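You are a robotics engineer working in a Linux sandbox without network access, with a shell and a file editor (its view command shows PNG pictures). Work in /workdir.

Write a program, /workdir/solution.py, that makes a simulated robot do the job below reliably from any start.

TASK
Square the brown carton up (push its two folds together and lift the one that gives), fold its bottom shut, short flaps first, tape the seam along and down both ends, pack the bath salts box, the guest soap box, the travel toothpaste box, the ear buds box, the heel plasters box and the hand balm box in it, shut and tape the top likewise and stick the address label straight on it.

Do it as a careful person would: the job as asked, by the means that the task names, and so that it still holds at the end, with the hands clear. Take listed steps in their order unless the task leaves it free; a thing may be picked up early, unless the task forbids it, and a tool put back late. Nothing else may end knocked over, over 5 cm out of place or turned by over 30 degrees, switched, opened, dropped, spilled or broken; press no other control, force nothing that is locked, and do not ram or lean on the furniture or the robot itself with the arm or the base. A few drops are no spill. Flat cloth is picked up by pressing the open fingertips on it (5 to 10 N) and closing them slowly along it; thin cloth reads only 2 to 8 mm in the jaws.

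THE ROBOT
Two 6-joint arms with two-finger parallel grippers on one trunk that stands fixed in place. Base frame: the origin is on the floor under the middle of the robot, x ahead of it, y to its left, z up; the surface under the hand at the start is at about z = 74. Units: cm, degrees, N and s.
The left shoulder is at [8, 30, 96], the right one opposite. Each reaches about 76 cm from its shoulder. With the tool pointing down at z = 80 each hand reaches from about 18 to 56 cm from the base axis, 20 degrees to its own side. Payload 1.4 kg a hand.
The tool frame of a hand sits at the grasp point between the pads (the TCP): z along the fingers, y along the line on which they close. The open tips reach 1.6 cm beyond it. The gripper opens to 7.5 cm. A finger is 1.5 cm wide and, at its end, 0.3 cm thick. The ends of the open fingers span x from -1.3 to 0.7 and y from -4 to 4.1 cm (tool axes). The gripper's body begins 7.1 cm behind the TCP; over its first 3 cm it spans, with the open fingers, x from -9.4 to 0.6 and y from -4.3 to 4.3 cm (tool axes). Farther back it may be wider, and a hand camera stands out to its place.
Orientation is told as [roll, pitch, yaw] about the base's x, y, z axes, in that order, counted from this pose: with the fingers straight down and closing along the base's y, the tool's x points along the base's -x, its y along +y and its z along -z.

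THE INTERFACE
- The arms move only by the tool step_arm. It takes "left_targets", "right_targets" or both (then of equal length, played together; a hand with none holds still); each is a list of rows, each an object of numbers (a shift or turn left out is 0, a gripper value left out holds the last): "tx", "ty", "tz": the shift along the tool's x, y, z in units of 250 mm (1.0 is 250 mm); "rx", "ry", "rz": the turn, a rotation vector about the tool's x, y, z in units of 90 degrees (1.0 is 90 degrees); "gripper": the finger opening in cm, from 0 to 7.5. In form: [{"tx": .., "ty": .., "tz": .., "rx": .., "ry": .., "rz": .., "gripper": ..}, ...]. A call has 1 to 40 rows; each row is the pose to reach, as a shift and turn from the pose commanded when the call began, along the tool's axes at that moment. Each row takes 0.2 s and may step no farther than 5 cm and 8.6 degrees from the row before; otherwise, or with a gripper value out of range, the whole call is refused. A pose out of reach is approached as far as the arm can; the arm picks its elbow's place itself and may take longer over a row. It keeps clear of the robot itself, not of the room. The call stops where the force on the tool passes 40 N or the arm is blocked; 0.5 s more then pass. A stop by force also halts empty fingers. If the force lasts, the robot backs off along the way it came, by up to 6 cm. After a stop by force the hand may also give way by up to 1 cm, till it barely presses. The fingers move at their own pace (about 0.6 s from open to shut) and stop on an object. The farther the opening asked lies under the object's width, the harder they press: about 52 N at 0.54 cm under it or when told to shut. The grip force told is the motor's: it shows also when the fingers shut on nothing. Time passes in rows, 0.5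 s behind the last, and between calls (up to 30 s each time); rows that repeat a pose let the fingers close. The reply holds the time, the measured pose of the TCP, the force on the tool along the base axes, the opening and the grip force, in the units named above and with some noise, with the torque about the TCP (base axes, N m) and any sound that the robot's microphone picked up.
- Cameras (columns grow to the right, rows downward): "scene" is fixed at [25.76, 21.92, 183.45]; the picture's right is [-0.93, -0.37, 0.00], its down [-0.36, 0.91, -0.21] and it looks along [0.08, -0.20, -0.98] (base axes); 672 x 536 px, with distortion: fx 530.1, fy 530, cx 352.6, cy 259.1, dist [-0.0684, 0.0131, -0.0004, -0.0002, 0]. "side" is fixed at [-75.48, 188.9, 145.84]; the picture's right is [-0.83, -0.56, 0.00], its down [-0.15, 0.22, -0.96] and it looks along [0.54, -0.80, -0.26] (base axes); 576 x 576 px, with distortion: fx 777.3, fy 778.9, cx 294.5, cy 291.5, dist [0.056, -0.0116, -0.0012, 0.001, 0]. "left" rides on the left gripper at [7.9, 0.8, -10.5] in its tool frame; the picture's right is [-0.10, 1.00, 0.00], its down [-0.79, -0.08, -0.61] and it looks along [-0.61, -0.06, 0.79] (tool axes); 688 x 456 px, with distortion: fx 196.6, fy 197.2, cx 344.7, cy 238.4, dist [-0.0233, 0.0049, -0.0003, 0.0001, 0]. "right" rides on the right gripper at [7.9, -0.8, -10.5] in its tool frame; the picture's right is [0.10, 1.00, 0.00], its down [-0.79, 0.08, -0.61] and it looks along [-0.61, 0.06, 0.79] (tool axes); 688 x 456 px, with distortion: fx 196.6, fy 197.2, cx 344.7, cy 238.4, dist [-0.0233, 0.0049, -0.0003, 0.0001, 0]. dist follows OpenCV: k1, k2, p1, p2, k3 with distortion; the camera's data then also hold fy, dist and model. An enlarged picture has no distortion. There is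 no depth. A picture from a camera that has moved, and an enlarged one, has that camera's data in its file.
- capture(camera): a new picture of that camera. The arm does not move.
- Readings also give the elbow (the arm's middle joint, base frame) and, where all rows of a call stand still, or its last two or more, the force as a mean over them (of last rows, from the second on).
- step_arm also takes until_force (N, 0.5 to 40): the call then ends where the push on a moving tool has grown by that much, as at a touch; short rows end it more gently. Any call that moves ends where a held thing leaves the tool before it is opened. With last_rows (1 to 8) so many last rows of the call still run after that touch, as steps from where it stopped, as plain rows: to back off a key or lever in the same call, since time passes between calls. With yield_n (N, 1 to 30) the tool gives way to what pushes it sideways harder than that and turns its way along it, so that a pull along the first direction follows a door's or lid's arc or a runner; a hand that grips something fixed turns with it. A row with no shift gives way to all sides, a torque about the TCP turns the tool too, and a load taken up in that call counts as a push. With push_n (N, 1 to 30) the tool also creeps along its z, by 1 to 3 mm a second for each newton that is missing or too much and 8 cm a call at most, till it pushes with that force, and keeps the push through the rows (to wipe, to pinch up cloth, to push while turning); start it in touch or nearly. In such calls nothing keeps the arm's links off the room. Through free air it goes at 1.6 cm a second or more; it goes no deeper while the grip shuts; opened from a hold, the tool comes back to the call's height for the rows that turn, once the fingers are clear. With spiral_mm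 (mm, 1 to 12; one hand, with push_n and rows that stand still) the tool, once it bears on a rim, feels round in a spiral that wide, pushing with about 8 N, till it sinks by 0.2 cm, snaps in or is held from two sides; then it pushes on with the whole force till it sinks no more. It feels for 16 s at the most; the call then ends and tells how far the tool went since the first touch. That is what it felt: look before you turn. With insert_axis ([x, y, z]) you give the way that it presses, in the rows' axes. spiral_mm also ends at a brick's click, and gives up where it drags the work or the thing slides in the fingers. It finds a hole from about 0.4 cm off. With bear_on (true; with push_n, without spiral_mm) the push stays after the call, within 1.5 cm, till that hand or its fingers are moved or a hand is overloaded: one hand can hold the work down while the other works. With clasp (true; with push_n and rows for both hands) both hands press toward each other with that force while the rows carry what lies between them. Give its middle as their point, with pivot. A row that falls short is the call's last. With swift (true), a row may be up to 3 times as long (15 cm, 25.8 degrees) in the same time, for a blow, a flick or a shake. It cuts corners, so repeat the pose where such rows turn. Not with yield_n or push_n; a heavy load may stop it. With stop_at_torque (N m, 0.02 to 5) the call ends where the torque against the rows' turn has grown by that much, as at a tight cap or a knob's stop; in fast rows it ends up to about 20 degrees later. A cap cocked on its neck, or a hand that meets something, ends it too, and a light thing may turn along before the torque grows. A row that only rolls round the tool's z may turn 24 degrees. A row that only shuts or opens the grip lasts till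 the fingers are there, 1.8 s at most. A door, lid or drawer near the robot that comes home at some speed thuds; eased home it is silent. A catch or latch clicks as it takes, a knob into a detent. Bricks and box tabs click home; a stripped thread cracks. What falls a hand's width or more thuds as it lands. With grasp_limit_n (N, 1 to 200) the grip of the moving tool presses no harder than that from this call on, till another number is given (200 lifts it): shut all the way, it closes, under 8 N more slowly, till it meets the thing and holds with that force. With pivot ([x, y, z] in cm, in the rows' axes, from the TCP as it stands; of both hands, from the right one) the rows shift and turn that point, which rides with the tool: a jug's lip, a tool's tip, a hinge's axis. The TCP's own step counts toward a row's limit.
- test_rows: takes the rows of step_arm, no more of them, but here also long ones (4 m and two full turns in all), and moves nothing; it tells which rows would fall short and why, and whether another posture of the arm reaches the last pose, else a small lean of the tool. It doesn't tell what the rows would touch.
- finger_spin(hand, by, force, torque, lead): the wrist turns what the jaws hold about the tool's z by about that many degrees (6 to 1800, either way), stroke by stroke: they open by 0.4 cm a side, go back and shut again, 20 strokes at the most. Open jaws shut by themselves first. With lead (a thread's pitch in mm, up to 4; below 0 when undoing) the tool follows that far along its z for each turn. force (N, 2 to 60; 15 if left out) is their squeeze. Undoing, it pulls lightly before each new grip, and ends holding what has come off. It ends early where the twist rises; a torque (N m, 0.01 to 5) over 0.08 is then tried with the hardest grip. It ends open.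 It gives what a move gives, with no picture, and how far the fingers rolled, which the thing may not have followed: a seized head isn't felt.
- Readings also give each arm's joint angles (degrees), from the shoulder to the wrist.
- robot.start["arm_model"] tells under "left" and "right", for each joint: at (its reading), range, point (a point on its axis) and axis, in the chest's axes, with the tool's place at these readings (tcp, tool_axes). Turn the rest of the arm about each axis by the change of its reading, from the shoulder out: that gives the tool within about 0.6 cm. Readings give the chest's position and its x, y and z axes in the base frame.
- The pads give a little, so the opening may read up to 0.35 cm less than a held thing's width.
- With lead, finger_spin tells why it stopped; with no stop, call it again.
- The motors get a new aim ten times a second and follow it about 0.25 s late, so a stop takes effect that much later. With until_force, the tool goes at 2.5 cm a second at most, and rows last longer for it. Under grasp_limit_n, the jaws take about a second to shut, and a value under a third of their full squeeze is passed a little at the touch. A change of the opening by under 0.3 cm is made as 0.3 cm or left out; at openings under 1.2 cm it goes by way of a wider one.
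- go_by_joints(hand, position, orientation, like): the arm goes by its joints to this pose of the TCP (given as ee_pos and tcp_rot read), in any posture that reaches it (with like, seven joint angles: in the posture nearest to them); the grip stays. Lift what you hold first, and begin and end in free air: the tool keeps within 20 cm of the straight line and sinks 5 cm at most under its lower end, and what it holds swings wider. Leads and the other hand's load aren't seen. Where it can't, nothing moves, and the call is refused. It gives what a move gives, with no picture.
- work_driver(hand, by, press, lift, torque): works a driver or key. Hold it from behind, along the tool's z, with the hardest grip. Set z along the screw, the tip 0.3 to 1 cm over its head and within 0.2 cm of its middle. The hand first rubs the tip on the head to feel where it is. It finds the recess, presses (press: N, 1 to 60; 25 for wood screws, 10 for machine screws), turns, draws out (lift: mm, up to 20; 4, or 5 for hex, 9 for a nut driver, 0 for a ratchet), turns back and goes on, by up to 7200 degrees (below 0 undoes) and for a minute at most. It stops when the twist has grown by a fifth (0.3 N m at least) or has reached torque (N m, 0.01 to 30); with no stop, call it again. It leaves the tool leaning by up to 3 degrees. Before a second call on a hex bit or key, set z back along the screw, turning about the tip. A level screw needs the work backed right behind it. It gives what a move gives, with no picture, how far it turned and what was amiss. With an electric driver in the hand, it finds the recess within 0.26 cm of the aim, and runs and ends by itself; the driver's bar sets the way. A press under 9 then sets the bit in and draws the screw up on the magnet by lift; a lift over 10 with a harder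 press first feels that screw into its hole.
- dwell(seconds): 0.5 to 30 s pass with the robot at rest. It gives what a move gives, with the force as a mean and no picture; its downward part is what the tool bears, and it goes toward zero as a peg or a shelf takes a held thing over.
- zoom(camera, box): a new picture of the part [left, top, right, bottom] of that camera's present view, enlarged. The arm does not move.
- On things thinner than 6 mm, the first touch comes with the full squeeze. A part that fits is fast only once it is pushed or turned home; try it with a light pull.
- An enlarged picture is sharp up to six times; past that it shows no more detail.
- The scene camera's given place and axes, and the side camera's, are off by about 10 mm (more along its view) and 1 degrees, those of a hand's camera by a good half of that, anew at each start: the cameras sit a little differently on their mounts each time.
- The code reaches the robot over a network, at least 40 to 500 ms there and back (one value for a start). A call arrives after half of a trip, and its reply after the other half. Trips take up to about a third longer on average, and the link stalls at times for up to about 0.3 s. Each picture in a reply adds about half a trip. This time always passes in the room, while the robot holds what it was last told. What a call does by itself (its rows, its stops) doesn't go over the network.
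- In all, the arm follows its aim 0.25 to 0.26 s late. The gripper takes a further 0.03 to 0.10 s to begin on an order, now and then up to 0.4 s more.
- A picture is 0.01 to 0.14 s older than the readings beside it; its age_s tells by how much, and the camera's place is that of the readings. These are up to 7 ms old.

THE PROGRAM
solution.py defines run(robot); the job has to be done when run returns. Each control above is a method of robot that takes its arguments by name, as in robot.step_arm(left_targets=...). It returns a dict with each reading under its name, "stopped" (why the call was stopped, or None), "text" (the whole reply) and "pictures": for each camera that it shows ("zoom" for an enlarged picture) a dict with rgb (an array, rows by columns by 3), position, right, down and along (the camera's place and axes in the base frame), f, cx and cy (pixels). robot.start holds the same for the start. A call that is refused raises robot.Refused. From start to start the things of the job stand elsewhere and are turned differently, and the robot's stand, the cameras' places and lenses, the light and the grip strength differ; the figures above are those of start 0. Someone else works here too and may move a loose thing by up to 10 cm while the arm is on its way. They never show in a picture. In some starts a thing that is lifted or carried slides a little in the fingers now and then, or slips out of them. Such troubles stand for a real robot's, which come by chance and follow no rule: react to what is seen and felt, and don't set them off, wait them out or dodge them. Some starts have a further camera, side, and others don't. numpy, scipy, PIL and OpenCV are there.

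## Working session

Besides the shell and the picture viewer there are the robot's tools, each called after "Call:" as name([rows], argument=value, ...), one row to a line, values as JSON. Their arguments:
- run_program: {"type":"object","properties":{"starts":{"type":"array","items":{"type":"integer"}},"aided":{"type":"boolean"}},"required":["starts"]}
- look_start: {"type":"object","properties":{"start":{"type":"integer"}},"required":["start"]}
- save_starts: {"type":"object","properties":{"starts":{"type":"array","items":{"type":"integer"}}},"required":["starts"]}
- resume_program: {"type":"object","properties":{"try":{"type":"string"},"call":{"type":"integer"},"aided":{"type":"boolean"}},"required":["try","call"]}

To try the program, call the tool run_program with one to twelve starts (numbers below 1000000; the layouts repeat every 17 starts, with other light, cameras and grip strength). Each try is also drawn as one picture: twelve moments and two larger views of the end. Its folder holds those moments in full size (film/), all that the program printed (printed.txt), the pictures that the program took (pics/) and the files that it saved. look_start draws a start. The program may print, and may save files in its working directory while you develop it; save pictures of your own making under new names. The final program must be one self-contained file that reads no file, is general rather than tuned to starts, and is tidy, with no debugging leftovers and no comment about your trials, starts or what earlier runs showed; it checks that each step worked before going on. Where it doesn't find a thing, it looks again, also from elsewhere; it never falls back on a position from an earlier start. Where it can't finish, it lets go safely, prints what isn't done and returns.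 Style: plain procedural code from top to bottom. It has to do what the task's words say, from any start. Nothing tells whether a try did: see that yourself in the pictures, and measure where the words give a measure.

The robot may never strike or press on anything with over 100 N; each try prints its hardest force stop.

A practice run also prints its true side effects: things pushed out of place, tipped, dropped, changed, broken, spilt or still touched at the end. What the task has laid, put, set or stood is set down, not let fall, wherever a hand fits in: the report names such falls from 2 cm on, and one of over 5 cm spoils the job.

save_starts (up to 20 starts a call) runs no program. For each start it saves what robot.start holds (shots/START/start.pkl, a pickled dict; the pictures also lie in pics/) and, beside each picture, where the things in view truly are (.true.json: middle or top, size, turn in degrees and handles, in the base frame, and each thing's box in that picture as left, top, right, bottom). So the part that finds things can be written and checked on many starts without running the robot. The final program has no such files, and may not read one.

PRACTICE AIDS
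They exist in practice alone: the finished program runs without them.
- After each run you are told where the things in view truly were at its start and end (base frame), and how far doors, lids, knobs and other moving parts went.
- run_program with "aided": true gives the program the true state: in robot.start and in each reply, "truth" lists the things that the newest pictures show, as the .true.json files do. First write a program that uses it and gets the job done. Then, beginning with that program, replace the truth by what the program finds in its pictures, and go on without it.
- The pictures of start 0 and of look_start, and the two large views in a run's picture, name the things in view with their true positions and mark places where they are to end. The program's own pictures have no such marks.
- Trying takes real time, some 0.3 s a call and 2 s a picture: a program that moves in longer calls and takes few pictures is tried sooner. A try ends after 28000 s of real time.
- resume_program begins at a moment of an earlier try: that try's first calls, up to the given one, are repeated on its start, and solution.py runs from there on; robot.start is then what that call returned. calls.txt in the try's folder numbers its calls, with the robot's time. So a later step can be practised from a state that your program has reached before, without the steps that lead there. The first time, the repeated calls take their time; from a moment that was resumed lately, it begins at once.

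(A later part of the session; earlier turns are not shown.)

Call:
run_program(starts=[51,55,61,36,46,69,71,73,75,77], aided=true)

```text
start 51: the program ran to its end; ended at 650 s after 273 calls; force stops 0; side effects: none; picture: runs/120_start51/film.png
truly, at the start (base frame, cm): brown carton middle [39.8, 4.5, 74.2], turned -59.0 degrees; bath salts box middle [43.3, 26.3, 76.0], turned -60.0 degrees; brown carton inside top [36.0, 2.2, 81.8], turned -59.0 degrees; guest soap box middle [31.6, 27.5, 75.5], turned -6.0 degrees; travel toothpaste box middle [60.0, 16.1, 75.4], turned -26.0 degrees; ear buds box middle [63.2, 4.4, 75.9], turned 141.0 degrees; heel plasters box middle [38.9, 44.4, 75.2], turned 6.0 degrees; hand balm box middle [27.3, -25.2, 76.0], turned 65.0 degrees; address label middle [63.1, 33.4, 81.5], turned -91.0 degrees; brown carton left bottom flap middle [30.7, 3.1, 74.8], turned to 0.0 degrees (shut 90.0, open 0.0); brown carton front bottom flap middle [32.2, -0.1, 74.2], turned to 0.0 degrees (shut 90.0, open 0.0); brown carton left wall middle [38.0, 7.5, 74.8], turned to 2.0 degrees (shut 90.0, open 0.0); brown carton back bottom flap middle [40.0, -12.9, 75.1], turned to 0.0 degrees (shut 90.0, open 0.0); brown carton left top flap middle [45.3, 11.9, 74.8], turned to 0.0 degrees (shut 90.0, open 0.0); brown carton back wall middle [47.6, -8.3, 75.1], turned to 178.0 degrees (shut 90.0, open 0.0); brown carton front top flap middle [47.4, 9.1, 74.2], turned to 0.0 degrees (shut 90.0, open 0.0)
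truly, at the end (base frame, cm): brown carton middle [47.7, -4.2, 74.2], turned -89.0 degrees; bath salts box middle [43.3, 26.3, 76.0], turned -60.0 degrees; brown carton inside top [43.2, -4.3, 81.8], turned -89.0 degrees; guest soap box middle [31.6, 27.5, 75.5], turned -6.0 degrees; travel toothpaste box middle [51.3, 55.9, 75.4], turned 30.0 degrees; ear buds box middle [51.0, 43.6, 75.9], turned -163.0 degrees; heel plasters box middle [38.9, 44.4, 75.2], turned 6.0 degrees; hand balm box middle [27.3, -25.2, 76.0], turned 65.0 degrees; address label middle [63.1, 33.4, 81.5], turned -91.0 degrees; brown carton right bottom flap middle [39.5, -16.1, 81.8], turned to 0.0 degrees (shut 90.0, open 0.0); brown carton right wall middle [47.9, -15.9, 81.8], turned to 86.0 degrees (shut 90.0, open 0.0); red tape gun middle [43.0, -55.0, 76.9], turned 35.0 degrees; brown carton back bottom flap middle [38.8, -5.5, 89.5], turned to 0.2 degrees (shut 90.0, open 0.0); brown carton right top flap middle [56.4, -15.7, 81.8], turned to 0.2 degrees (shut 90.0, open 0.0); brown carton back wall middle [47.7, -5.2, 89.5], turned to 94.0 degrees (shut 90.0, open 0.0); brown carton left bottom flap middle [38.9, 6.2, 81.9], turned to 0.1 degrees (shut 90.0, open 0.0)
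truly, parts that move: brown carton left bottom flap turns from 90 (shut) to 0 (open) degrees: 0 at the start, 0 to 0.2 on the way, 0.1 at the end; brown carton front bottom flap turns from 90 (shut) to 0 (open) degrees: 0 at the start, 0 to 0.2 on the way, 0.1 at the end; brown carton left wall turns from 90 (shut) to 0 (open) degrees: 2 at the start, 2 to 135 on the way, 86 at the end; brown carton back bottom flap turns from 90 (shut) to 0 (open) degrees: 0 at the start, 0 to 0.2 on the way, 0.2 at the end; brown carton left top flap turns from 90 (shut) to 0 (open) degrees: 0 at the start, 0 to 3.1 on the way, 1 at the end; brown carton back wall turns from 90 (shut) to 0 (open) degrees: 178 at the start, 45 to 178 on the way, 94 at the end; brown carton front top flap turns from 90 (shut) to 0 (open) degrees: 0 at the start, 0 to 0.3 on the way, 0.3 at the end; brown carton back top flap turns from 90 (shut) to 0 (open) degrees: 0 at the start, -0.4 to 0.2 on the way, -0.4 at the end
ALL DONE

start 55: the program ran to its end; ended at 595 s after 244 calls; force stops 0; side effects: none; picture: runs/120_start55/film.png
truly, at the start (base frame, cm): brown carton middle [41.7, 0.3, 74.2], turned -63.0 degrees; bath salts box middle [36.9, 39.8, 76.0], turned -112.0 degrees; brown carton inside top [37.7, -1.7, 81.8], turned -63.0 degrees; guest soap box middle [38.3, 29.3, 75.5], turned 3.0 degrees; travel toothpaste box middle [63.6, 15.8, 75.4], turned 111.0 degrees; ear buds box middle [60.9, -27.8, 75.9], turned -164.0 degrees; heel plasters box middle [52.5, 19.9, 75.2], turned 0.0 degrees; hand balm box middle [34.5, -29.7, 76.0], turned -136.0 degrees; address label middle [60.7, 33.7, 81.5], turned -106.0 degrees; brown carton left wall middle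 [40.1, 3.5, 74.8], turned to 2.0 degrees (shut 90.0, open 0.0); brown carton left bottom flap middle [32.5, -0.3, 74.8], turned to 0.0 degrees (shut 90.0, open 0.0); brown carton front bottom flap middle [33.7, -3.7, 74.2], turned to 0.0 degrees (shut 90.0, open 0.0); brown carton left top flap middle [47.7, 7.3, 74.8], turned to 0.0 degrees (shut 90.0, open 0.0); brown carton back bottom flap middle [40.5, -17.1, 75.1], turned to 0.0 degrees (shut 90.0, open 0.0); brown carton front top flap middle [49.6, 4.3, 74.2], turned to 0.0 degrees (shut 90.0, open 0.0); brown carton right bottom flap middle [42.4, -20.0, 74.4], turned to -0.0 degrees (shut 90.0, open 0.0)
truly, at the end (base frame, cm): brown carton middle [47.2, -4.6, 74.2], turned -90.0 degrees; bath salts box middle [36.9, 39.8, 76.0], turned -112.0 degrees; brown carton inside top [42.7, -4.6, 81.8], turned -90.0 degrees; guest soap box middle [38.3, 29.3, 75.5], turned 3.0 degrees; travel toothpaste box middle [51.2, 47.9, 75.4], turned -158.0 degrees; ear buds box middle [55.6, -39.7, 75.9], turned 169.0 degrees; heel plasters box middle [39.7, 55.9, 75.2], turned 37.0 degrees; hand balm box middle [35.9, -39.4, 76.0], turned -18.0 degrees; address label middle [60.7, 33.7, 81.5], turned -106.0 degrees; brown carton right bottom flap middle [38.6, -16.3, 81.8], turned to -0.0 degrees (shut 90.0, open 0.0); brown carton right wall middle [47.1, -16.3, 81.8], turned to 86.1 degrees (shut 90.0, open 0.0); red tape gun middle [43.0, -54.9, 76.9], turned 35.0 degrees; brown carton back bottom flap middle [38.3, -5.6, 89.5], turned to 0.0 degrees (shut 90.0, open 0.0); brown carton right top flap middle [55.6, -16.3, 81.8], turned to -0.0 degrees (shut 90.0, open 0.0); brown carton back wall middle [47.2, -5.6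, 89.5], turned to 93.9 degrees (shut 90.0, open 0.0); brown carton left bottom flap middle [38.7, 6.1, 81.9], turned to -0.0 degrees (shut 90.0, open 0.0)
truly, parts that move: brown carton left wall turns from 90 (shut) to 0 (open) degrees: 2 at the start, 2 to 134.2 on the way, 86.1 at the end; brown carton left bottom flap turns from 90 (shut) to 0 (open) degrees: 0 at the start, 0 to 0 on the way, -0 at the end; brown carton front bottom flap turns from 90 (shut) to 0 (open) degrees: 0 at the start, 0 to 0.4 on the way, 0.4 at the end; brown carton left top flap turns from 90 (shut) to 0 (open) degrees: 0 at the start, 0 to 4.1 on the way, 1.1 at the end; brown carton back bottom flap turns from 90 (shut) to 0 (open) degrees: 0 at the start, 0 to 0 on the way, 0 at the end; brown carton front top flap turns from 90 (shut) to 0 (open) degrees: 0 at the start, 0 to 0 on the way, 0 at the end; brown carton right bottom flap turns from 90 (shut) to 0 (open) degrees: -0 at the start, -0 to -0 on the way, -0 at the end; brown carton back wall turns from 90 (shut) to 0 (open) degrees: 178 at the start, 45.8 to 178 on the way, 93.9 at the end
127 make room Trouble: a move was stopped
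ALL DONE

start 61: the program ran to its end; ended at 485 s after 206 calls; force stops 0; side effects: none; picture: runs/120_start61/film.png
truly, at the start (base frame, cm): brown carton middle [30.2, -1.0, 74.2], turned -58.0 degrees; bath salts box middle [20.2, 40.5, 76.0], turned -99.0 degrees; brown carton inside top [26.4, -3.4, 81.8], turned -58.0 degrees; guest soap box middle [32.1, 34.9, 75.5], turned 103.0 degrees; travel toothpaste box middle [48.5, 16.3, 75.4], turned -30.0 degrees; ear buds box middle [52.0, 3.3, 75.9], turned 9.0 degrees; heel plasters box middle [22.9, 21.3, 75.2], turned -113.0 degrees; hand balm box middle [52.2, -30.2, 76.0], turned -179.0 degrees; address label middle [45.9, 34.7, 81.5], turned -82.0 degrees; brown carton left bottom flap middle [21.1, -2.6, 74.8], turned to 0.0 degrees (shut 90.0, open 0.0); brown carton front bottom flap middle [22.7, -5.7, 74.2], turned to 0.0 degrees (shut 90.0, open 0.0); brown carton left wall middle [28.3, 2.0, 74.8], turned to 2.0 degrees (shut 90.0, open 0.0); brown carton back bottom flap middle [30.7, -18.4, 75.1], turned to 0.0 degrees (shut 90.0, open 0.0); brown carton back wall middle [38.2, -13.6, 75.1], turned to 178.0 degrees (shut 90.0, open 0.0); label feeder middle [48.5, 35.1, 77.7], turned -82.0 degrees; brown carton left top flap middle [35.5, 6.5, 74.8], turned to 0.0 degrees (shut 90.0, open 0.0)
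truly, at the end (base frame, cm): brown carton middle [46.7, -3.7, 74.2], turned -88.0 degrees; bath salts box middle [20.2, 40.5, 76.0], turned -99.0 degrees; brown carton inside top [42.3, -3.9, 81.8], turned -88.0 degrees; guest soap box middle [32.1, 34.9, 75.5], turned 103.0 degrees; travel toothpaste box middle [43.3, 51.9, 75.4], turned 30.0 degrees; ear buds box middle [62.4, 27.6, 75.9], turned -2.0 degrees; heel plasters box middle [22.9, 21.3, 75.2], turned -113.0 degrees; hand balm box middle [55.3, -39.7, 76.0], turned 168.0 degrees; address label middle [45.9, 34.7, 81.5], turned -82.0 degrees; label feeder middle [48.5, 35.1, 77.7], turned -82.0 degrees; brown carton right bottom flap middle [38.7, -15.8, 81.8], turned to -0.0 degrees (shut 90.0, open 0.0); brown carton right wall middle [47.2, -15.5, 81.8], turned to 85.3 degrees (shut 90.0, open 0.0); red tape gun middle [43.2, -54.6, 76.9], turned 35.0 degrees; brown carton back bottom flap middle [37.9, -5.3, 89.5], turned to 0.0 degrees (shut 90.0, open 0.0); brown carton right top flap middle [55.7, -15.1, 81.8], turned to -0.0 degrees (shut 90.0, open 0.0); brown carton left bottom flap middle [37.8, 6.5, 81.9], turned to -0.1 degrees (shut 90.0, open 0.0)
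truly, parts that move: brown carton left bottom flap turns from 90 (shut) to 0 (open) degrees: 0 at the start, -0.1 to 0 on the way, -0.1 at the end; brown carton front bottom flap turns from 90 (shut) to 0 (open) degrees: 0 at the start, 0 to 0 on the way, 0 at the end; brown carton left wall turns from 90 (shut) to 0 (open) degrees: 2 at the start, 2 to 135 on the way, 85.3 at the end; brown carton back bottom flap turns from 90 (shut) to 0 (open) degrees: 0 at the start, 0 to 0 on the way, 0 at the end; brown carton back wall turns from 90 (shut) to 0 (open) degrees: 178 at the start, 45 to 178 on the way, 94.7 at the end; brown carton left top flap turns from 90 (shut) to 0 (open) degrees: 0 at the start, 0 to 2.5 on the way, 1 at the end; brown carton front top flap turns from 90 (shut) to 0 (open) degrees: 0 at the start, 0 to 0 on the way, 0 at the end; brown carton back top flap turns from 90 (shut) to 0 (open) degrees: 0 at the start, 0 to 0 on the way, -0 at the end
ALL DONE

start 36: the program ran to its end; ended at 739 s after 309 calls; force stops 0; side effects: none; picture: runs/120_start36/film.png
truly, at the start (base frame, cm): brown carton middle [49.2, -9.2, 74.2], turned -91.0 degrees; bath salts box middle [39.9, 29.5, 76.0], turned -13.0 degrees; brown carton inside top [44.8, -9.1, 81.8], turned -91.0 degrees; guest soap box middle [36.9, 13.5, 75.5], turned 115.0 degrees; travel toothpaste box middle [67.2, 0.0, 75.4], turned -96.0 degrees; ear buds box middle [66.8, -37.4, 75.9], turned 73.0 degrees; heel plasters box middle [55.6, 15.0, 75.2], turned -94.0 degrees; hand balm box middle [42.9, -38.8, 76.0], turned 71.0 degrees; address label middle [64.7, 18.4, 81.5], turned -80.0 degrees; brown carton back bottom flap middle [40.1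, -24.0, 75.1], turned to 0.0 degrees (shut 90.0, open 0.0); brown carton right bottom flap middle [40.5, -27.6, 74.4], turned to -0.0 degrees (shut 90.0, open 0.0); brown carton front bottom flap middle [40.3, -9.1, 74.2], turned to 0.0 degrees (shut 90.0, open 0.0); brown carton back wall middle [49.0, -24.2, 75.1], turned to 178.0 degrees (shut 90.0, open 0.0); brown carton right wall middle [49.0, -27.7, 74.4], turned to 2.0 degrees (shut 90.0, open 0.0); brown carton left bottom flap middle [40.8, -5.6, 74.8], turned to 0.0 degrees (shut 90.0, open 0.0); brown carton left wall middle [49.3, -5.7, 74.8], turned to 2.0 degrees (shut 90.0, open 0.0)
truly, at the end (base frame, cm): brown carton middle [48.1, -4.6, 74.2], turned -91.0 degrees; bath salts box middle [39.9, 29.5, 76.0], turned -13.0 degrees; brown carton inside top [43.6, -4.5, 81.8], turned -91.0 degrees; guest soap box middle [51.4, 24.2, 75.5], turned 172.0 degrees; travel toothpaste box middle [67.5, -51.7, 75.4], turned 161.0 degrees; ear buds box middle [66.8, -37.4, 75.9], turned 73.0 degrees; heel plasters box middle [47.1, 39.5, 75.2], turned 22.0 degrees; hand balm box middle [34.8, -43.3, 76.0], turned -25.0 degrees; address label middle [64.7, 18.4, 81.5], turned -80.0 degrees; brown carton right bottom flap middle [39.4, -16.1, 81.8], turned to -0.0 degrees (shut 90.0, open 0.0); brown carton right wall middle [47.9, -16.2, 81.8], turned to 86.2 degrees (shut 90.0, open 0.0); red tape gun middle [43.1, -54.9, 76.9], turned 35.0 degrees; brown carton back bottom flap middle [39.2, -5.4, 89.5], turned to 0.0 degrees (shut 90.0, open 0.0); brown carton right top flap middle [56.4, -16.4, 81.8], turned to -0.0 degrees (shut 90.0, open 0.0); brown carton back wall middle [48.1, -5.5, 89.5], turned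 to 93.8 degrees (shut 90.0, open 0.0); brown carton left bottom flap middle [39.7, 6.3, 81.9], turned to -0.0 degrees (shut 90.0, open 0.0)
truly, parts that move: brown carton back bottom flap turns from 90 (shut) to 0 (open) degrees: 0 at the start, 0 to 0 on the way, 0 at the end; brown carton right bottom flap turns from 90 (shut) to 0 (open) degrees: -0 at the start, -0 to -0 on the way, -0 at the end; brown carton front bottom flap turns from 90 (shut) to 0 (open) degrees: 0 at the start, 0 to 0.2 on the way, 0.2 at the end; brown carton back wall turns from 90 (shut) to 0 (open) degrees: 178 at the start, 45 to 178 on the way, 93.8 at the end; brown carton right wall turns from 90 (shut) to 0 (open) degrees: 2 at the start, 2 to 135 on the way, 86.2 at the end; brown carton left bottom flap turns from 90 (shut) to 0 (open) degrees: 0 at the start, 0 to 0 on the way, -0 at the end; brown carton left wall turns from 90 (shut) to 0 (open) degrees: 2 at the start, 2 to 135 on the way, 86.2 at the end; brown carton left top flap turns from 90 (shut) to 0 (open) degrees: 0 at the start, 0 to 2.3 on the way, 1.3 at the end
64 find the things Trouble: found no travel toothpaste box
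ALL DONE

start 46: the program ran to its end; ended at 517 s after 220 calls; force stops 0; side effects: none; picture: runs/120_start46/film.png
truly, at the start (base frame, cm): brown carton middle [49.0, 7.5, 74.2], turned -90.0 degrees; bath salts box middle [36.9, 27.2, 76.0], turned 73.0 degrees; brown carton inside top [44.5, 7.5, 81.8], turned -90.0 degrees; guest soap box middle [41.4, 49.0, 75.5], turned 18.0 degrees; travel toothpaste box middle [69.6, 23.5, 75.4], turned -2.0 degrees; ear buds box middle [66.8, -0.1, 75.9], turned -74.0 degrees; heel plasters box middle [47.0, 23.4, 75.2], turned -113.0 degrees; hand balm box middle [69.6, -22.5, 76.0], turned 86.0 degrees; address label middle [61.5, 37.5, 81.5], turned -90.0 degrees; brown carton back bottom flap middle [40.1, -7.5, 75.1], turned to 0.0 degrees (shut 90.0, open 0.0); brown carton left bottom flap middle [40.5, 11.0, 74.8], turned to 0.0 degrees (shut 90.0, open 0.0); brown carton right bottom flap middle [40.5, -11.0, 74.4], turned to -0.0 degrees (shut 90.0, open 0.0); brown carton front bottom flap middle [40.1, 7.5, 74.2], turned to 0.0 degrees (shut 90.0, open 0.0); brown carton left wall middle [49.0, 11.0, 74.8], turned to 2.0 degrees (shut 90.0, open 0.0); brown carton back wall middle [49.0, -7.5, 75.1], turned to 178.0 degrees (shut 90.0, open 0.0); brown carton right wall middle [49.0, -11.0, 74.4], turned to 2.0 degrees (shut 90.0, open 0.0)
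truly, at the end (base frame, cm): brown carton middle [47.8, -4.2, 74.2], turned -91.0 degrees; bath salts box middle [36.9, 27.2, 76.0], turned 73.0 degrees; brown carton inside top [43.4, -4.1, 81.8], turned -91.0 degrees; guest soap box middle [41.4, 49.0, 75.5], turned 18.0 degrees; travel toothpaste box middle [69.6, 23.5, 75.4], turned -2.0 degrees; ear buds box middle [47.3, 27.9, 75.9], turned -4.0 degrees; heel plasters box middle [47.5, 39.4, 75.2], turned -167.0 degrees; hand balm box middle [51.8, -39.8, 76.0], turned -13.0 degrees; address label middle [61.5, 37.5, 81.5], turned -90.0 degrees; brown carton right bottom flap middle [39.2, -15.9, 81.8], turned to -0.0 degrees (shut 90.0, open 0.0); brown carton right wall middle [47.7, -16.0, 81.8], turned to 84.7 degrees (shut 90.0, open 0.0); red tape gun middle [42.7, -55.4, 76.9], turned 44.0 degrees; brown carton back bottom flap middle [38.9, -5.4, 89.5], turned to 0.0 degrees (shut 90.0, open 0.0); brown carton right top flap middle [56.2, -16.1, 81.8], turned to -0.0 degrees (shut 90.0, open 0.0); brown carton back wall middle [47.8, -5.5, 89.5], turned to 95.3 degrees (shut 90.0, open 0.0); brown carton left bottom flap middle [39.5, 6.5, 81.9], turned to -0.0 degrees (shut 90.0, open 0.0)
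truly, parts that move: brown carton back bottom flap turns from 90 (shut) to 0 (open) degrees: 0 at the start, 0 to 0 on the way, 0 at the end; brown carton left bottom flap turns from 90 (shut) to 0 (open) degrees: 0 at the start, 0 to 0 on the way, -0 at the end; brown carton right bottom flap turns from 90 (shut) to 0 (open) degrees: -0 at the start, -0 to -0 on the way, -0 at the end; brown carton front bottom flap turns from 90 (shut) to 0 (open) degrees: 0 at the start, 0 to 0 on the way, 0 at the end; brown carton left wall turns from 90 (shut) to 0 (open) degrees: 2 at the start, 2 to 131.5 on the way, 84.7 at the end; brown carton back wall turns from 90 (shut) to 0 (open) degrees: 178 at the start, 48.5 to 178 on the way, 95.3 at the end; brown carton right wall turns from 90 (shut) to 0 (open) degrees: 2 at the start, 2 to 131.5 on the way, 84.7 at the end; brown carton left top flap turns from 90 (shut) to 0 (open) degrees: 0 at the start, 0 to 1.9 on the way, 1.1 at the end
ALL DONE

start 69: the program ran to its end; ended at 620 s after 259 calls; force stops 0; side effects: none; picture: runs/120_start69/film.png
truly, at the start (base frame, cm): brown carton middle [48.7, 7.1, 74.2], turned -86.0 degrees; bath salts box middle [40.3, 48.9, 76.0], turned -84.0 degrees; brown carton inside top [44.2, 6.7, 81.8], turned -86.0 degrees; guest soap box middle [49.9, 40.6, 75.5], turned 144.0 degrees; travel toothpaste box middle [69.3, 14.7, 75.4], turned -65.0 degrees; ear buds box middle [69.6, -2.4, 75.9], turned -159.0 degrees; heel plasters box middle [45.1, 27.2, 75.2], turned 50.0 degrees; hand balm box middle [56.5, -26.3, 76.0], turned 57.0 degrees; address label middle [61.7, 40.8, 81.5], turned -101.0 degrees; red tape gun middle [51.6, -39.5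, 76.9], turned -7.0 degrees; brown carton left bottom flap middle [40.0, 10.0, 74.8], turned to 0.0 degrees (shut 90.0, open 0.0); brown carton left wall middle [48.4, 10.6, 74.8], turned to 2.0 degrees (shut 90.0, open 0.0); brown carton front bottom flap middle [39.8, 6.4, 74.2], turned to 0.0 degrees (shut 90.0, open 0.0); label feeder middle [64.2, 40.3, 77.7], turned -101.0 degrees; brown carton left top flap middle [56.9, 11.2, 74.8], turned to 0.0 degrees (shut 90.0, open 0.0); brown carton right bottom flap middle [41.5, -12.0, 74.4], turned to -0.0 degrees (shut 90.0, open 0.0)
truly, at the end (base frame, cm): brown carton middle [47.6, -3.7, 74.2], turned -90.0 degrees; bath salts box middle [40.3, 48.9, 76.0], turned -84.0 degrees; brown carton inside top [43.1, -3.6, 81.8], turned -90.0 degrees; guest soap box middle [49.9, 40.6, 75.5], turned 144.0 degrees; travel toothpaste box middle [69.3, 14.7, 75.4], turned -65.0 degrees; ear buds box middle [51.0, -36.0, 75.9], turned 173.0 degrees; heel plasters box middle [39.9, 32.0, 75.2], turned 3.0 degrees; hand balm box middle [63.1, -35.9, 76.0], turned -6.0 degrees; address label middle [61.7, 40.8, 81.5], turned -101.0 degrees; brown carton right bottom flap middle [39.0, -15.5, 81.8], turned to -0.1 degrees (shut 90.0, open 0.0); red tape gun middle [42.8, -52.4, 76.9], turned 55.0 degrees; brown carton right wall middle [47.5, -15.5, 81.8], turned to 85.0 degrees (shut 90.0, open 0.0); brown carton back bottom flap middle [38.7, -4.9, 89.5], turned to 0.3 degrees (shut 90.0, open 0.0); brown carton right top flap middle [56.0, -15.6, 81.8], turned to -0.1 degrees (shut 90.0, open 0.0); brown carton left bottom flap middle [39.2, 6.9, 81.9], turned to 0.1 degrees (shut 90.0, open 0.0); brown carton back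 wall middle [47.6, -5.0, 89.5], turned to 95.0 degrees (shut 90.0, open 0.0)
truly, parts that move: brown carton left bottom flap turns from 90 (shut) to 0 (open) degrees: 0 at the start, 0 to 0.1 on the way, 0.1 at the end; brown carton left wall turns from 90 (shut) to 0 (open) degrees: 2 at the start, 2 to 130.4 on the way, 85 at the end; brown carton front bottom flap turns from 90 (shut) to 0 (open) degrees: 0 at the start, 0 to 0.3 on the way, 0.2 at the end; brown carton left top flap turns from 90 (shut) to 0 (open) degrees: 0 at the start, 0 to 2 on the way, 1.2 at the end; brown carton right bottom flap turns from 90 (shut) to 0 (open) degrees: -0 at the start, -0.1 to -0 on the way, -0.1 at the end; brown carton front top flap turns from 90 (shut) to 0 (open) degrees: 0 at the start, 0 to 0 on the way, 0 at the end; brown carton back bottom flap turns from 90 (shut) to 0 (open) degrees: 0 at the start, 0 to 0.3 on the way, 0.3 at the end; brown carton back wall turns from 90 (shut) to 0 (open) degrees: 178 at the start, 49.6 to 178 on the way, 95 at the end
ALL DONE

start 71: the program ran to its end; ended at 495 s after 214 calls; force stops 0; side effects: none; picture: runs/120_start71/film.png
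truly, at the start (base frame, cm): brown carton middle [43.6, 1.1, 74.2], turned -86.0 degrees; bath salts box middle [46.0, 23.7, 76.0], turned 5.0 degrees; brown carton inside top [39.2, 0.8, 81.8], turned -86.0 degrees; guest soap box middle [47.3, 33.7, 75.5], turned 4.0 degrees; travel toothpaste box middle [63.1, 9.1, 75.4], turned -94.0 degrees; ear buds box middle [66.1, -11.2, 75.9], turned 135.0 degrees; heel plasters box middle [33.7, 30.7, 75.2], turned 24.0 degrees; hand balm box middle [33.7, -32.5, 76.0], turned 17.0 degrees; address label middle [58.7, 35.6, 81.5], turned -112.0 degrees; brown carton front bottom flap middle [34.8, 0.6, 74.2], turned to 0.0 degrees (shut 90.0, open 0.0); brown carton left bottom flap middle [34.9, 4.1, 74.8], turned to 0.0 degrees (shut 90.0, open 0.0); brown carton back bottom flap middle [35.7, -14.4, 75.1], turned to 0.0 degrees (shut 90.0, open 0.0); brown carton right bottom flap middle [36.4, -17.9, 74.4], turned to -0.0 degrees (shut 90.0, open 0.0); brown carton left wall middle [43.4, 4.6, 74.8], turned to 2.0 degrees (shut 90.0, open 0.0); brown carton back wall middle [44.6, -13.8, 75.1], turned to 178.0 degrees (shut 90.0, open 0.0); brown carton right wall middle [44.8, -17.4, 74.4], turned to 2.0 degrees (shut 90.0, open 0.0)
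truly, at the end (base frame, cm): brown carton middle [47.4, -5.1, 74.2], turned -92.0 degrees; bath salts box middle [45.9, 25.4, 76.0], turned 8.0 degrees; brown carton inside top [43.0, -4.9, 81.8], turned -92.0 degrees; guest soap box middle [47.3, 33.7, 75.5], turned 4.0 degrees; travel toothpaste box middle [43.1, 43.4, 75.4], turned 19.0 degrees; ear buds box middle [55.6, -40.2, 75.9], turned 169.0 degrees; heel plasters box middle [33.7, 30.7, 75.2], turned 24.0 degrees; hand balm box middle [33.7, -32.5, 76.0], turned 17.0 degrees; address label middle [58.7, 35.6, 81.5], turned -112.0 degrees; brown carton right bottom flap middle [38.6, -16.5, 81.8], turned to 0.1 degrees (shut 90.0, open 0.0); brown carton right wall middle [47.0, -16.8, 81.8], turned to 86.1 degrees (shut 90.0, open 0.0); red tape gun middle [42.8, -55.6, 76.9], turned 36.0 degrees; brown carton back bottom flap middle [38.5, -5.8, 89.5], turned to 0.2 degrees (shut 90.0, open 0.0); brown carton right top flap middle [55.5, -17.1, 81.8], turned to 0.1 degrees (shut 90.0, open 0.0); label feeder middle [61.1, 34.6, 77.7], turned -112.0 degrees; brown carton back wall middle [47.4, -6.1, 89.5], turned to 93.9 degrees (shut 90.0, open 0.0)
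truly, parts that move: brown carton front bottom flap turns from 90 (shut) to 0 (open) degrees: 0 at the start, 0 to 0.3 on the way, 0.2 at the end; brown carton left bottom flap turns from 90 (shut) to 0 (open) degrees: 0 at the start, 0 to 0.1 on the way, 0.1 at the end; brown carton back bottom flap turns from 90 (shut) to 0 (open) degrees: 0 at the start, 0 to 0.2 on the way, 0.2 at the end; brown carton right bottom flap turns from 90 (shut) to 0 (open) degrees: -0 at the start, -0 to 0.1 on the way, 0.1 at the end; brown carton left wall turns from 90 (shut) to 0 (open) degrees: 2 at the start, 2 to 134.4 on the way, 86.1 at the end; brown carton back wall turns from 90 (shut) to 0 (open) degrees: 178 at the start, 45.6 to 178 on the way, 93.9 at the end; brown carton right wall turns from 90 (shut) to 0 (open) degrees: 2 at the start, 2 to 134.4 on the way, 86.1 at the end; brown carton left top flap turns from 90 (shut) to 0 (open) degrees: 0 at the start, 0 to 1.6 on the way, 1.2 at the end
ALL DONE

start 73: the program ran to its end; ended at 624 s after 282 calls; force stops 0; side effects: none; picture: runs/120_start73/film.png
truly, at the start (base frame, cm): brown carton middle [50.3, 3.5, 74.2], turned -90.0 degrees; bath salts box middle [52.3, 31.6, 76.0], turned -140.0 degrees; brown carton inside top [45.8, 3.5, 81.8], turned -90.0 degrees; guest soap box middle [43.6, 20.6, 75.5], turned 149.0 degrees; travel toothpaste box middle [70.2, 3.2, 75.4], turned -93.0 degrees; ear buds box middle [60.4, -30.4, 75.9], turned 28.0 degrees; heel plasters box middle [54.5, 46.1, 75.2], turned -149.0 degrees; hand balm box middle [46.7, -31.2, 76.0], turned -75.0 degrees; address label middle [69.8, 25.5, 81.5], turned -74.0 degrees; brown carton back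 bottom flap middle [41.3, -11.5, 75.1], turned to 0.0 degrees (shut 90.0, open 0.0); brown carton right bottom flap middle [41.7, -15.0, 74.4], turned to -0.0 degrees (shut 90.0, open 0.0); brown carton front bottom flap middle [41.4, 3.5, 74.2], turned to 0.0 degrees (shut 90.0, open 0.0); brown carton back wall middle [50.2, -11.5, 75.1], turned to 178.0 degrees (shut 90.0, open 0.0); brown carton left bottom flap middle [41.8, 7.0, 74.8], turned to 0.0 degrees (shut 90.0, open 0.0); brown carton left wall middle [50.3, 7.0, 74.8], turned to 2.0 degrees (shut 90.0, open 0.0); brown carton back top flap middle [59.1, -11.5, 75.1], turned to 0.0 degrees (shut 90.0, open 0.0)
truly, at the end (base frame, cm): brown carton middle [48.3, -4.7, 74.2], turned -92.0 degrees; bath salts box middle [52.3, 31.6, 76.0], turned -140.0 degrees; brown carton inside top [43.9, -4.6, 81.8], turned -92.0 degrees; guest soap box middle [40.1, 40.0, 75.5], turned -164.0 degrees; travel toothpaste box middle [51.5, 55.5, 75.4], turned 28.0 degrees; ear buds box middle [63.1, -35.9, 75.9], turned -6.0 degrees; heel plasters box middle [54.5, 46.1, 75.2], turned -149.0 degrees; hand balm box middle [47.0, -35.8, 76.0], turned 172.0 degrees; address label middle [69.8, 25.5, 81.5], turned -74.0 degrees; brown carton right bottom flap middle [39.5, -16.0, 81.8], turned to -0.0 degrees (shut 90.0, open 0.0); red tape gun middle [42.9, -52.2, 76.9], turned 55.0 degrees; brown carton right wall middle [48.0, -16.2, 81.9], turned to 87.1 degrees (shut 90.0, open 0.0); brown carton back bottom flap middle [39.4, -5.1, 89.5], turned to 0.0 degrees (shut 90.0, open 0.0); brown carton right top flap middle [56.5, -16.5, 81.8], turned to -0.0 degrees (shut 90.0, open 0.0); brown carton back wall middle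 [48.3, -5.4, 89.5], turned to 92.9 degrees (shut 90.0, open 0.0); brown carton left bottom flap middle [40.2, 6.4, 81.9], turned to -0.0 degrees (shut 90.0, open 0.0)
truly, parts that move: brown carton back bottom flap turns from 90 (shut) to 0 (open) degrees: 0 at the start, 0 to 0 on the way, 0 at the end; brown carton right bottom flap turns from 90 (shut) to 0 (open) degrees: -0 at the start, -0 to -0 on the way, -0 at the end; brown carton front bottom flap turns from 90 (shut) to 0 (open) degrees: 0 at the start, 0 to 0.1 on the way, 0.1 at the end; brown carton back wall turns from 90 (shut) to 0 (open) degrees: 178 at the start, 45 to 178 on the way, 92.9 at the end; brown carton left bottom flap turns from 90 (shut) to 0 (open) degrees: 0 at the start, 0 to 0 on the way, -0 at the end; brown carton left wall turns from 90 (shut) to 0 (open) degrees: 2 at the start, 2 to 135 on the way, 87.1 at the end; brown carton back top flap turns from 90 (shut) to 0 (open) degrees: 0 at the start, 0 to 0 on the way, -0 at the end; brown carton left top flap turns from 90 (shut) to 0 (open) degrees: 0 at the start, 0 to 2.4 on the way, 1 at the end
ALL DONE

start 75: the program ran to its end; ended at 534 s after 232 calls; force stops 0; side effects: none; picture: runs/120_start75/film.png
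truly, at the start (base frame, cm): brown carton middle [38.1, 9.2, 74.2], turned -78.0 degrees; bath salts box middle [40.6, 51.7, 76.0], turned -42.0 degrees; brown carton inside top [33.7, 8.3, 81.8], turned -78.0 degrees; guest soap box middle [27.6, 51.5, 75.5], turned -87.0 degrees; travel toothpaste box middle [55.1, 23.8, 75.4], turned -69.0 degrees; ear buds box middle [63.3, -14.5, 75.9], turned 100.0 degrees; heel plasters box middle [32.1, 32.9, 75.2], turned 76.0 degrees; hand balm box middle [45.9, -24.6, 76.0], turned 106.0 degrees; address label middle [55.3, 41.4, 81.5], turned -101.0 degrees; red tape gun middle [46.8, -38.3, 76.9], turned -5.0 degrees; brown carton right bottom flap middle [33.6, -10.6, 74.4], turned to -0.0 degrees (shut 90.0, open 0.0); brown carton back bottom flap middle [32.5, -7.3, 75.1], turned to 0.0 degrees (shut 90.0, open 0.0); brown carton right wall middle [41.9, -8.9, 74.4], turned to 2.0 degrees (shut 90.0, open 0.0); brown carton back wall middle [41.2, -5.4, 75.1], turned to 178.0 degrees (shut 90.0, open 0.0); brown carton back top flap middle [49.9, -3.6, 75.1], turned to 0.0 degrees (shut 90.0, open 0.0)
truly, at the end (base frame, cm): brown carton middle [47.5, -4.8, 74.2], turned -90.0 degrees; bath salts box middle [40.6, 51.7, 76.0], turned -42.0 degrees; brown carton inside top [43.0, -4.8, 81.8], turned -90.0 degrees; guest soap box middle [27.6, 51.5, 75.5], turned -87.0 degrees; travel toothpaste box middle [55.1, 23.8, 75.4], turned -69.0 degrees; ear buds box middle [67.1, -36.4, 75.9], turned -5.0 degrees; heel plasters box middle [32.1, 32.9, 75.2], turned 76.0 degrees; hand balm box middle [55.2, -40.3, 76.0], turned 170.0 degrees; address label middle [55.3, 41.4, 81.5], turned -101.0 degrees; brown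 carton right bottom flap middle [39.0, -16.7, 81.8], turned to -0.0 degrees (shut 90.0, open 0.0); brown carton right wall middle [47.5, -16.6, 81.8], turned to 84.6 degrees (shut 90.0, open 0.0); red tape gun middle [43.3, -55.7, 76.9], turned 34.0 degrees; label feeder middle [57.8, 40.9, 77.7], turned -101.0 degrees; brown carton back bottom flap middle [38.6, -6.2, 89.5], turned to 0.2 degrees (shut 90.0, open 0.0); brown carton right top flap middle [56.0, -16.6, 81.8], turned to -0.0 degrees (shut 90.0, open 0.0); brown carton back wall middle [47.5, -6.2, 89.5], turned to 95.4 degrees (shut 90.0, open 0.0)
truly, parts that move: brown carton right bottom flap turns from 90 (shut) to 0 (open) degrees: -0 at the start, -0 to -0 on the way, -0 at the end; brown carton back bottom flap turns from 90 (shut) to 0 (open) degrees: 0 at the start, 0 to 0.2 on the way, 0.2 at the end; brown carton right wall turns from 90 (shut) to 0 (open) degrees: 2 at the start, 2 to 132.6 on the way, 84.6 at the end; brown carton back wall turns from 90 (shut) to 0 (open) degrees: 178 at the start, 47.4 to 178 on the way, 95.4 at the end; brown carton back top flap turns from 90 (shut) to 0 (open) degrees: 0 at the start, 0 to 0.2 on the way, 0.2 at the end; brown carton left top flap turns from 90 (shut) to 0 (open) degrees: 0 at the start, 0 to 2.5 on the way, 1.1 at the end; brown carton left wall turns from 90 (shut) to 0 (open) degrees: 2 at the start, 2 to 132.6 on the way, 84.6 at the end; brown carton front top flap turns from 90 (shut) to 0 (open) degrees: 0 at the start, -0.1 to 0.1 on the way, 0 at the end
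ALL DONE

start 77: the program ran to its end; ended at 658 s after 253 calls; force stops 0; side effects: none; picture: runs/120_start77/film.png
truly, at the start (base frame, cm): brown carton middle [40.7, -9.2, 74.2], turned -97.0 degrees; bath salts box middle [35.6, 24.6, 76.0], turned 100.0 degrees; brown carton inside top [36.3, -8.6, 81.8], turned -97.0 degrees; guest soap box middle [64.8, 3.6, 75.5], turned -128.0 degrees; travel toothpaste box middle [42.5, 38.5, 75.4], turned 46.0 degrees; ear buds box middle [59.1, -33.4, 75.9], turned -145.0 degrees; heel plasters box middle [36.3, 8.7, 75.2], turned 22.0 degrees; hand balm box middle [32.0, -40.3, 76.0], turned -104.0 degrees; address label middle [58.5, 24.9, 81.5], turned -98.0 degrees; brown carton back bottom flap middle [30.0, -22.9, 75.1], turned to 0.0 degrees (shut 90.0, open 0.0); brown carton back wall middle [38.8, -24.1, 75.1], turned to 178.0 degrees (shut 90.0, open 0.0); brown carton front bottom flap middle [31.9, -8.0, 74.2], turned to 0.0 degrees (shut 90.0, open 0.0); brown carton left bottom flap middle [32.8, -4.6, 74.8], turned to 0.0 degrees (shut 90.0, open 0.0); brown carton back top flap middle [47.6, -25.2, 75.1], turned to 0.0 degrees (shut 90.0, open 0.0); brown carton left wall middle [41.2, -5.7, 74.8], turned to 2.0 degrees (shut 90.0, open 0.0); brown carton front top flap middle [49.6, -10.3, 74.2], turned to 0.0 degrees (shut 90.0, open 0.0)
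truly, at the end (base frame, cm): brown carton middle [47.2, -4.1, 74.2], turned -91.0 degrees; bath salts box middle [35.6, 24.6, 76.0], turned 100.0 degrees; brown carton inside top [42.7, -4.1, 81.8], turned -91.0 degrees; guest soap box middle [67.1, -51.9, 75.5], turned 161.0 degrees; travel toothpaste box middle [42.5, 38.5, 75.4], turned 46.0 degrees; ear buds box middle [63.6, -39.7, 75.9], turned 170.0 degrees; heel plasters box middle [47.7, 28.1, 75.2], turned -3.0 degrees; hand balm box middle [31.1, -47.5, 76.0], turned -102.0 degrees; address label middle [58.5, 25.2, 81.5], turned -99.0 degrees; brown carton right bottom flap middle [38.5, -15.8, 81.8], turned to 0.0 degrees (shut 90.0, open 0.0); brown carton right wall middle [47.0, -16.0, 81.8], turned to 84.8 degrees (shut 90.0, open 0.0); red tape gun middle [43.0, -55.1, 76.9], turned 35.0 degrees; brown carton back bottom flap middle [38.3, -5.3, 89.5], turned to 0.2 degrees (shut 90.0, open 0.0); brown carton right top flap middle [55.5, -16.1, 81.8], turned to 0.0 degrees (shut 90.0, open 0.0); brown carton back wall middle [47.2, -5.5, 89.5], turned to 95.2 degrees (shut 90.0, open 0.0); brown carton left bottom flap middle [38.9, 6.5, 81.9], turned to 0.0 degrees (shut 90.0, open 0.0)
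truly, parts that move: brown carton back bottom flap turns from 90 (shut) to 0 (open) degrees: 0 at the start, 0 to 0.2 on the way, 0.2 at the end; brown carton back wall turns from 90 (shut) to 0 (open) degrees: 178 at the start, 47.5 to 178 on the way, 95.2 at the end; brown carton front bottom flap turns from 90 (shut) to 0 (open) degrees: 0 at the start, 0 to 0.2 on the way, 0.2 at the end; brown carton left bottom flap turns from 90 (shut) to 0 (open) degrees: 0 at the start, 0 to 0 on the way, 0 at the end; brown carton back top flap turns from 90 (shut) to 0 (open) degrees: 0 at the start, 0 to 0.2 on the way, 0.2 at the end; brown carton left wall turns from 90 (shut) to 0 (open) degrees: 2 at the start, 2 to 132.5 on the way, 84.8 at the end; brown carton front top flap turns from 90 (shut) to 0 (open) degrees: 0 at the start, 0 to 0 on the way, 0 at the end; brown carton left top flap turns from 90 (shut) to 0 (open) degrees: 0 at the start, 0 to 1.8 on the way, 1.1 at the end
95 make room Trouble: the hand balm box has moved
ALL DONE
```

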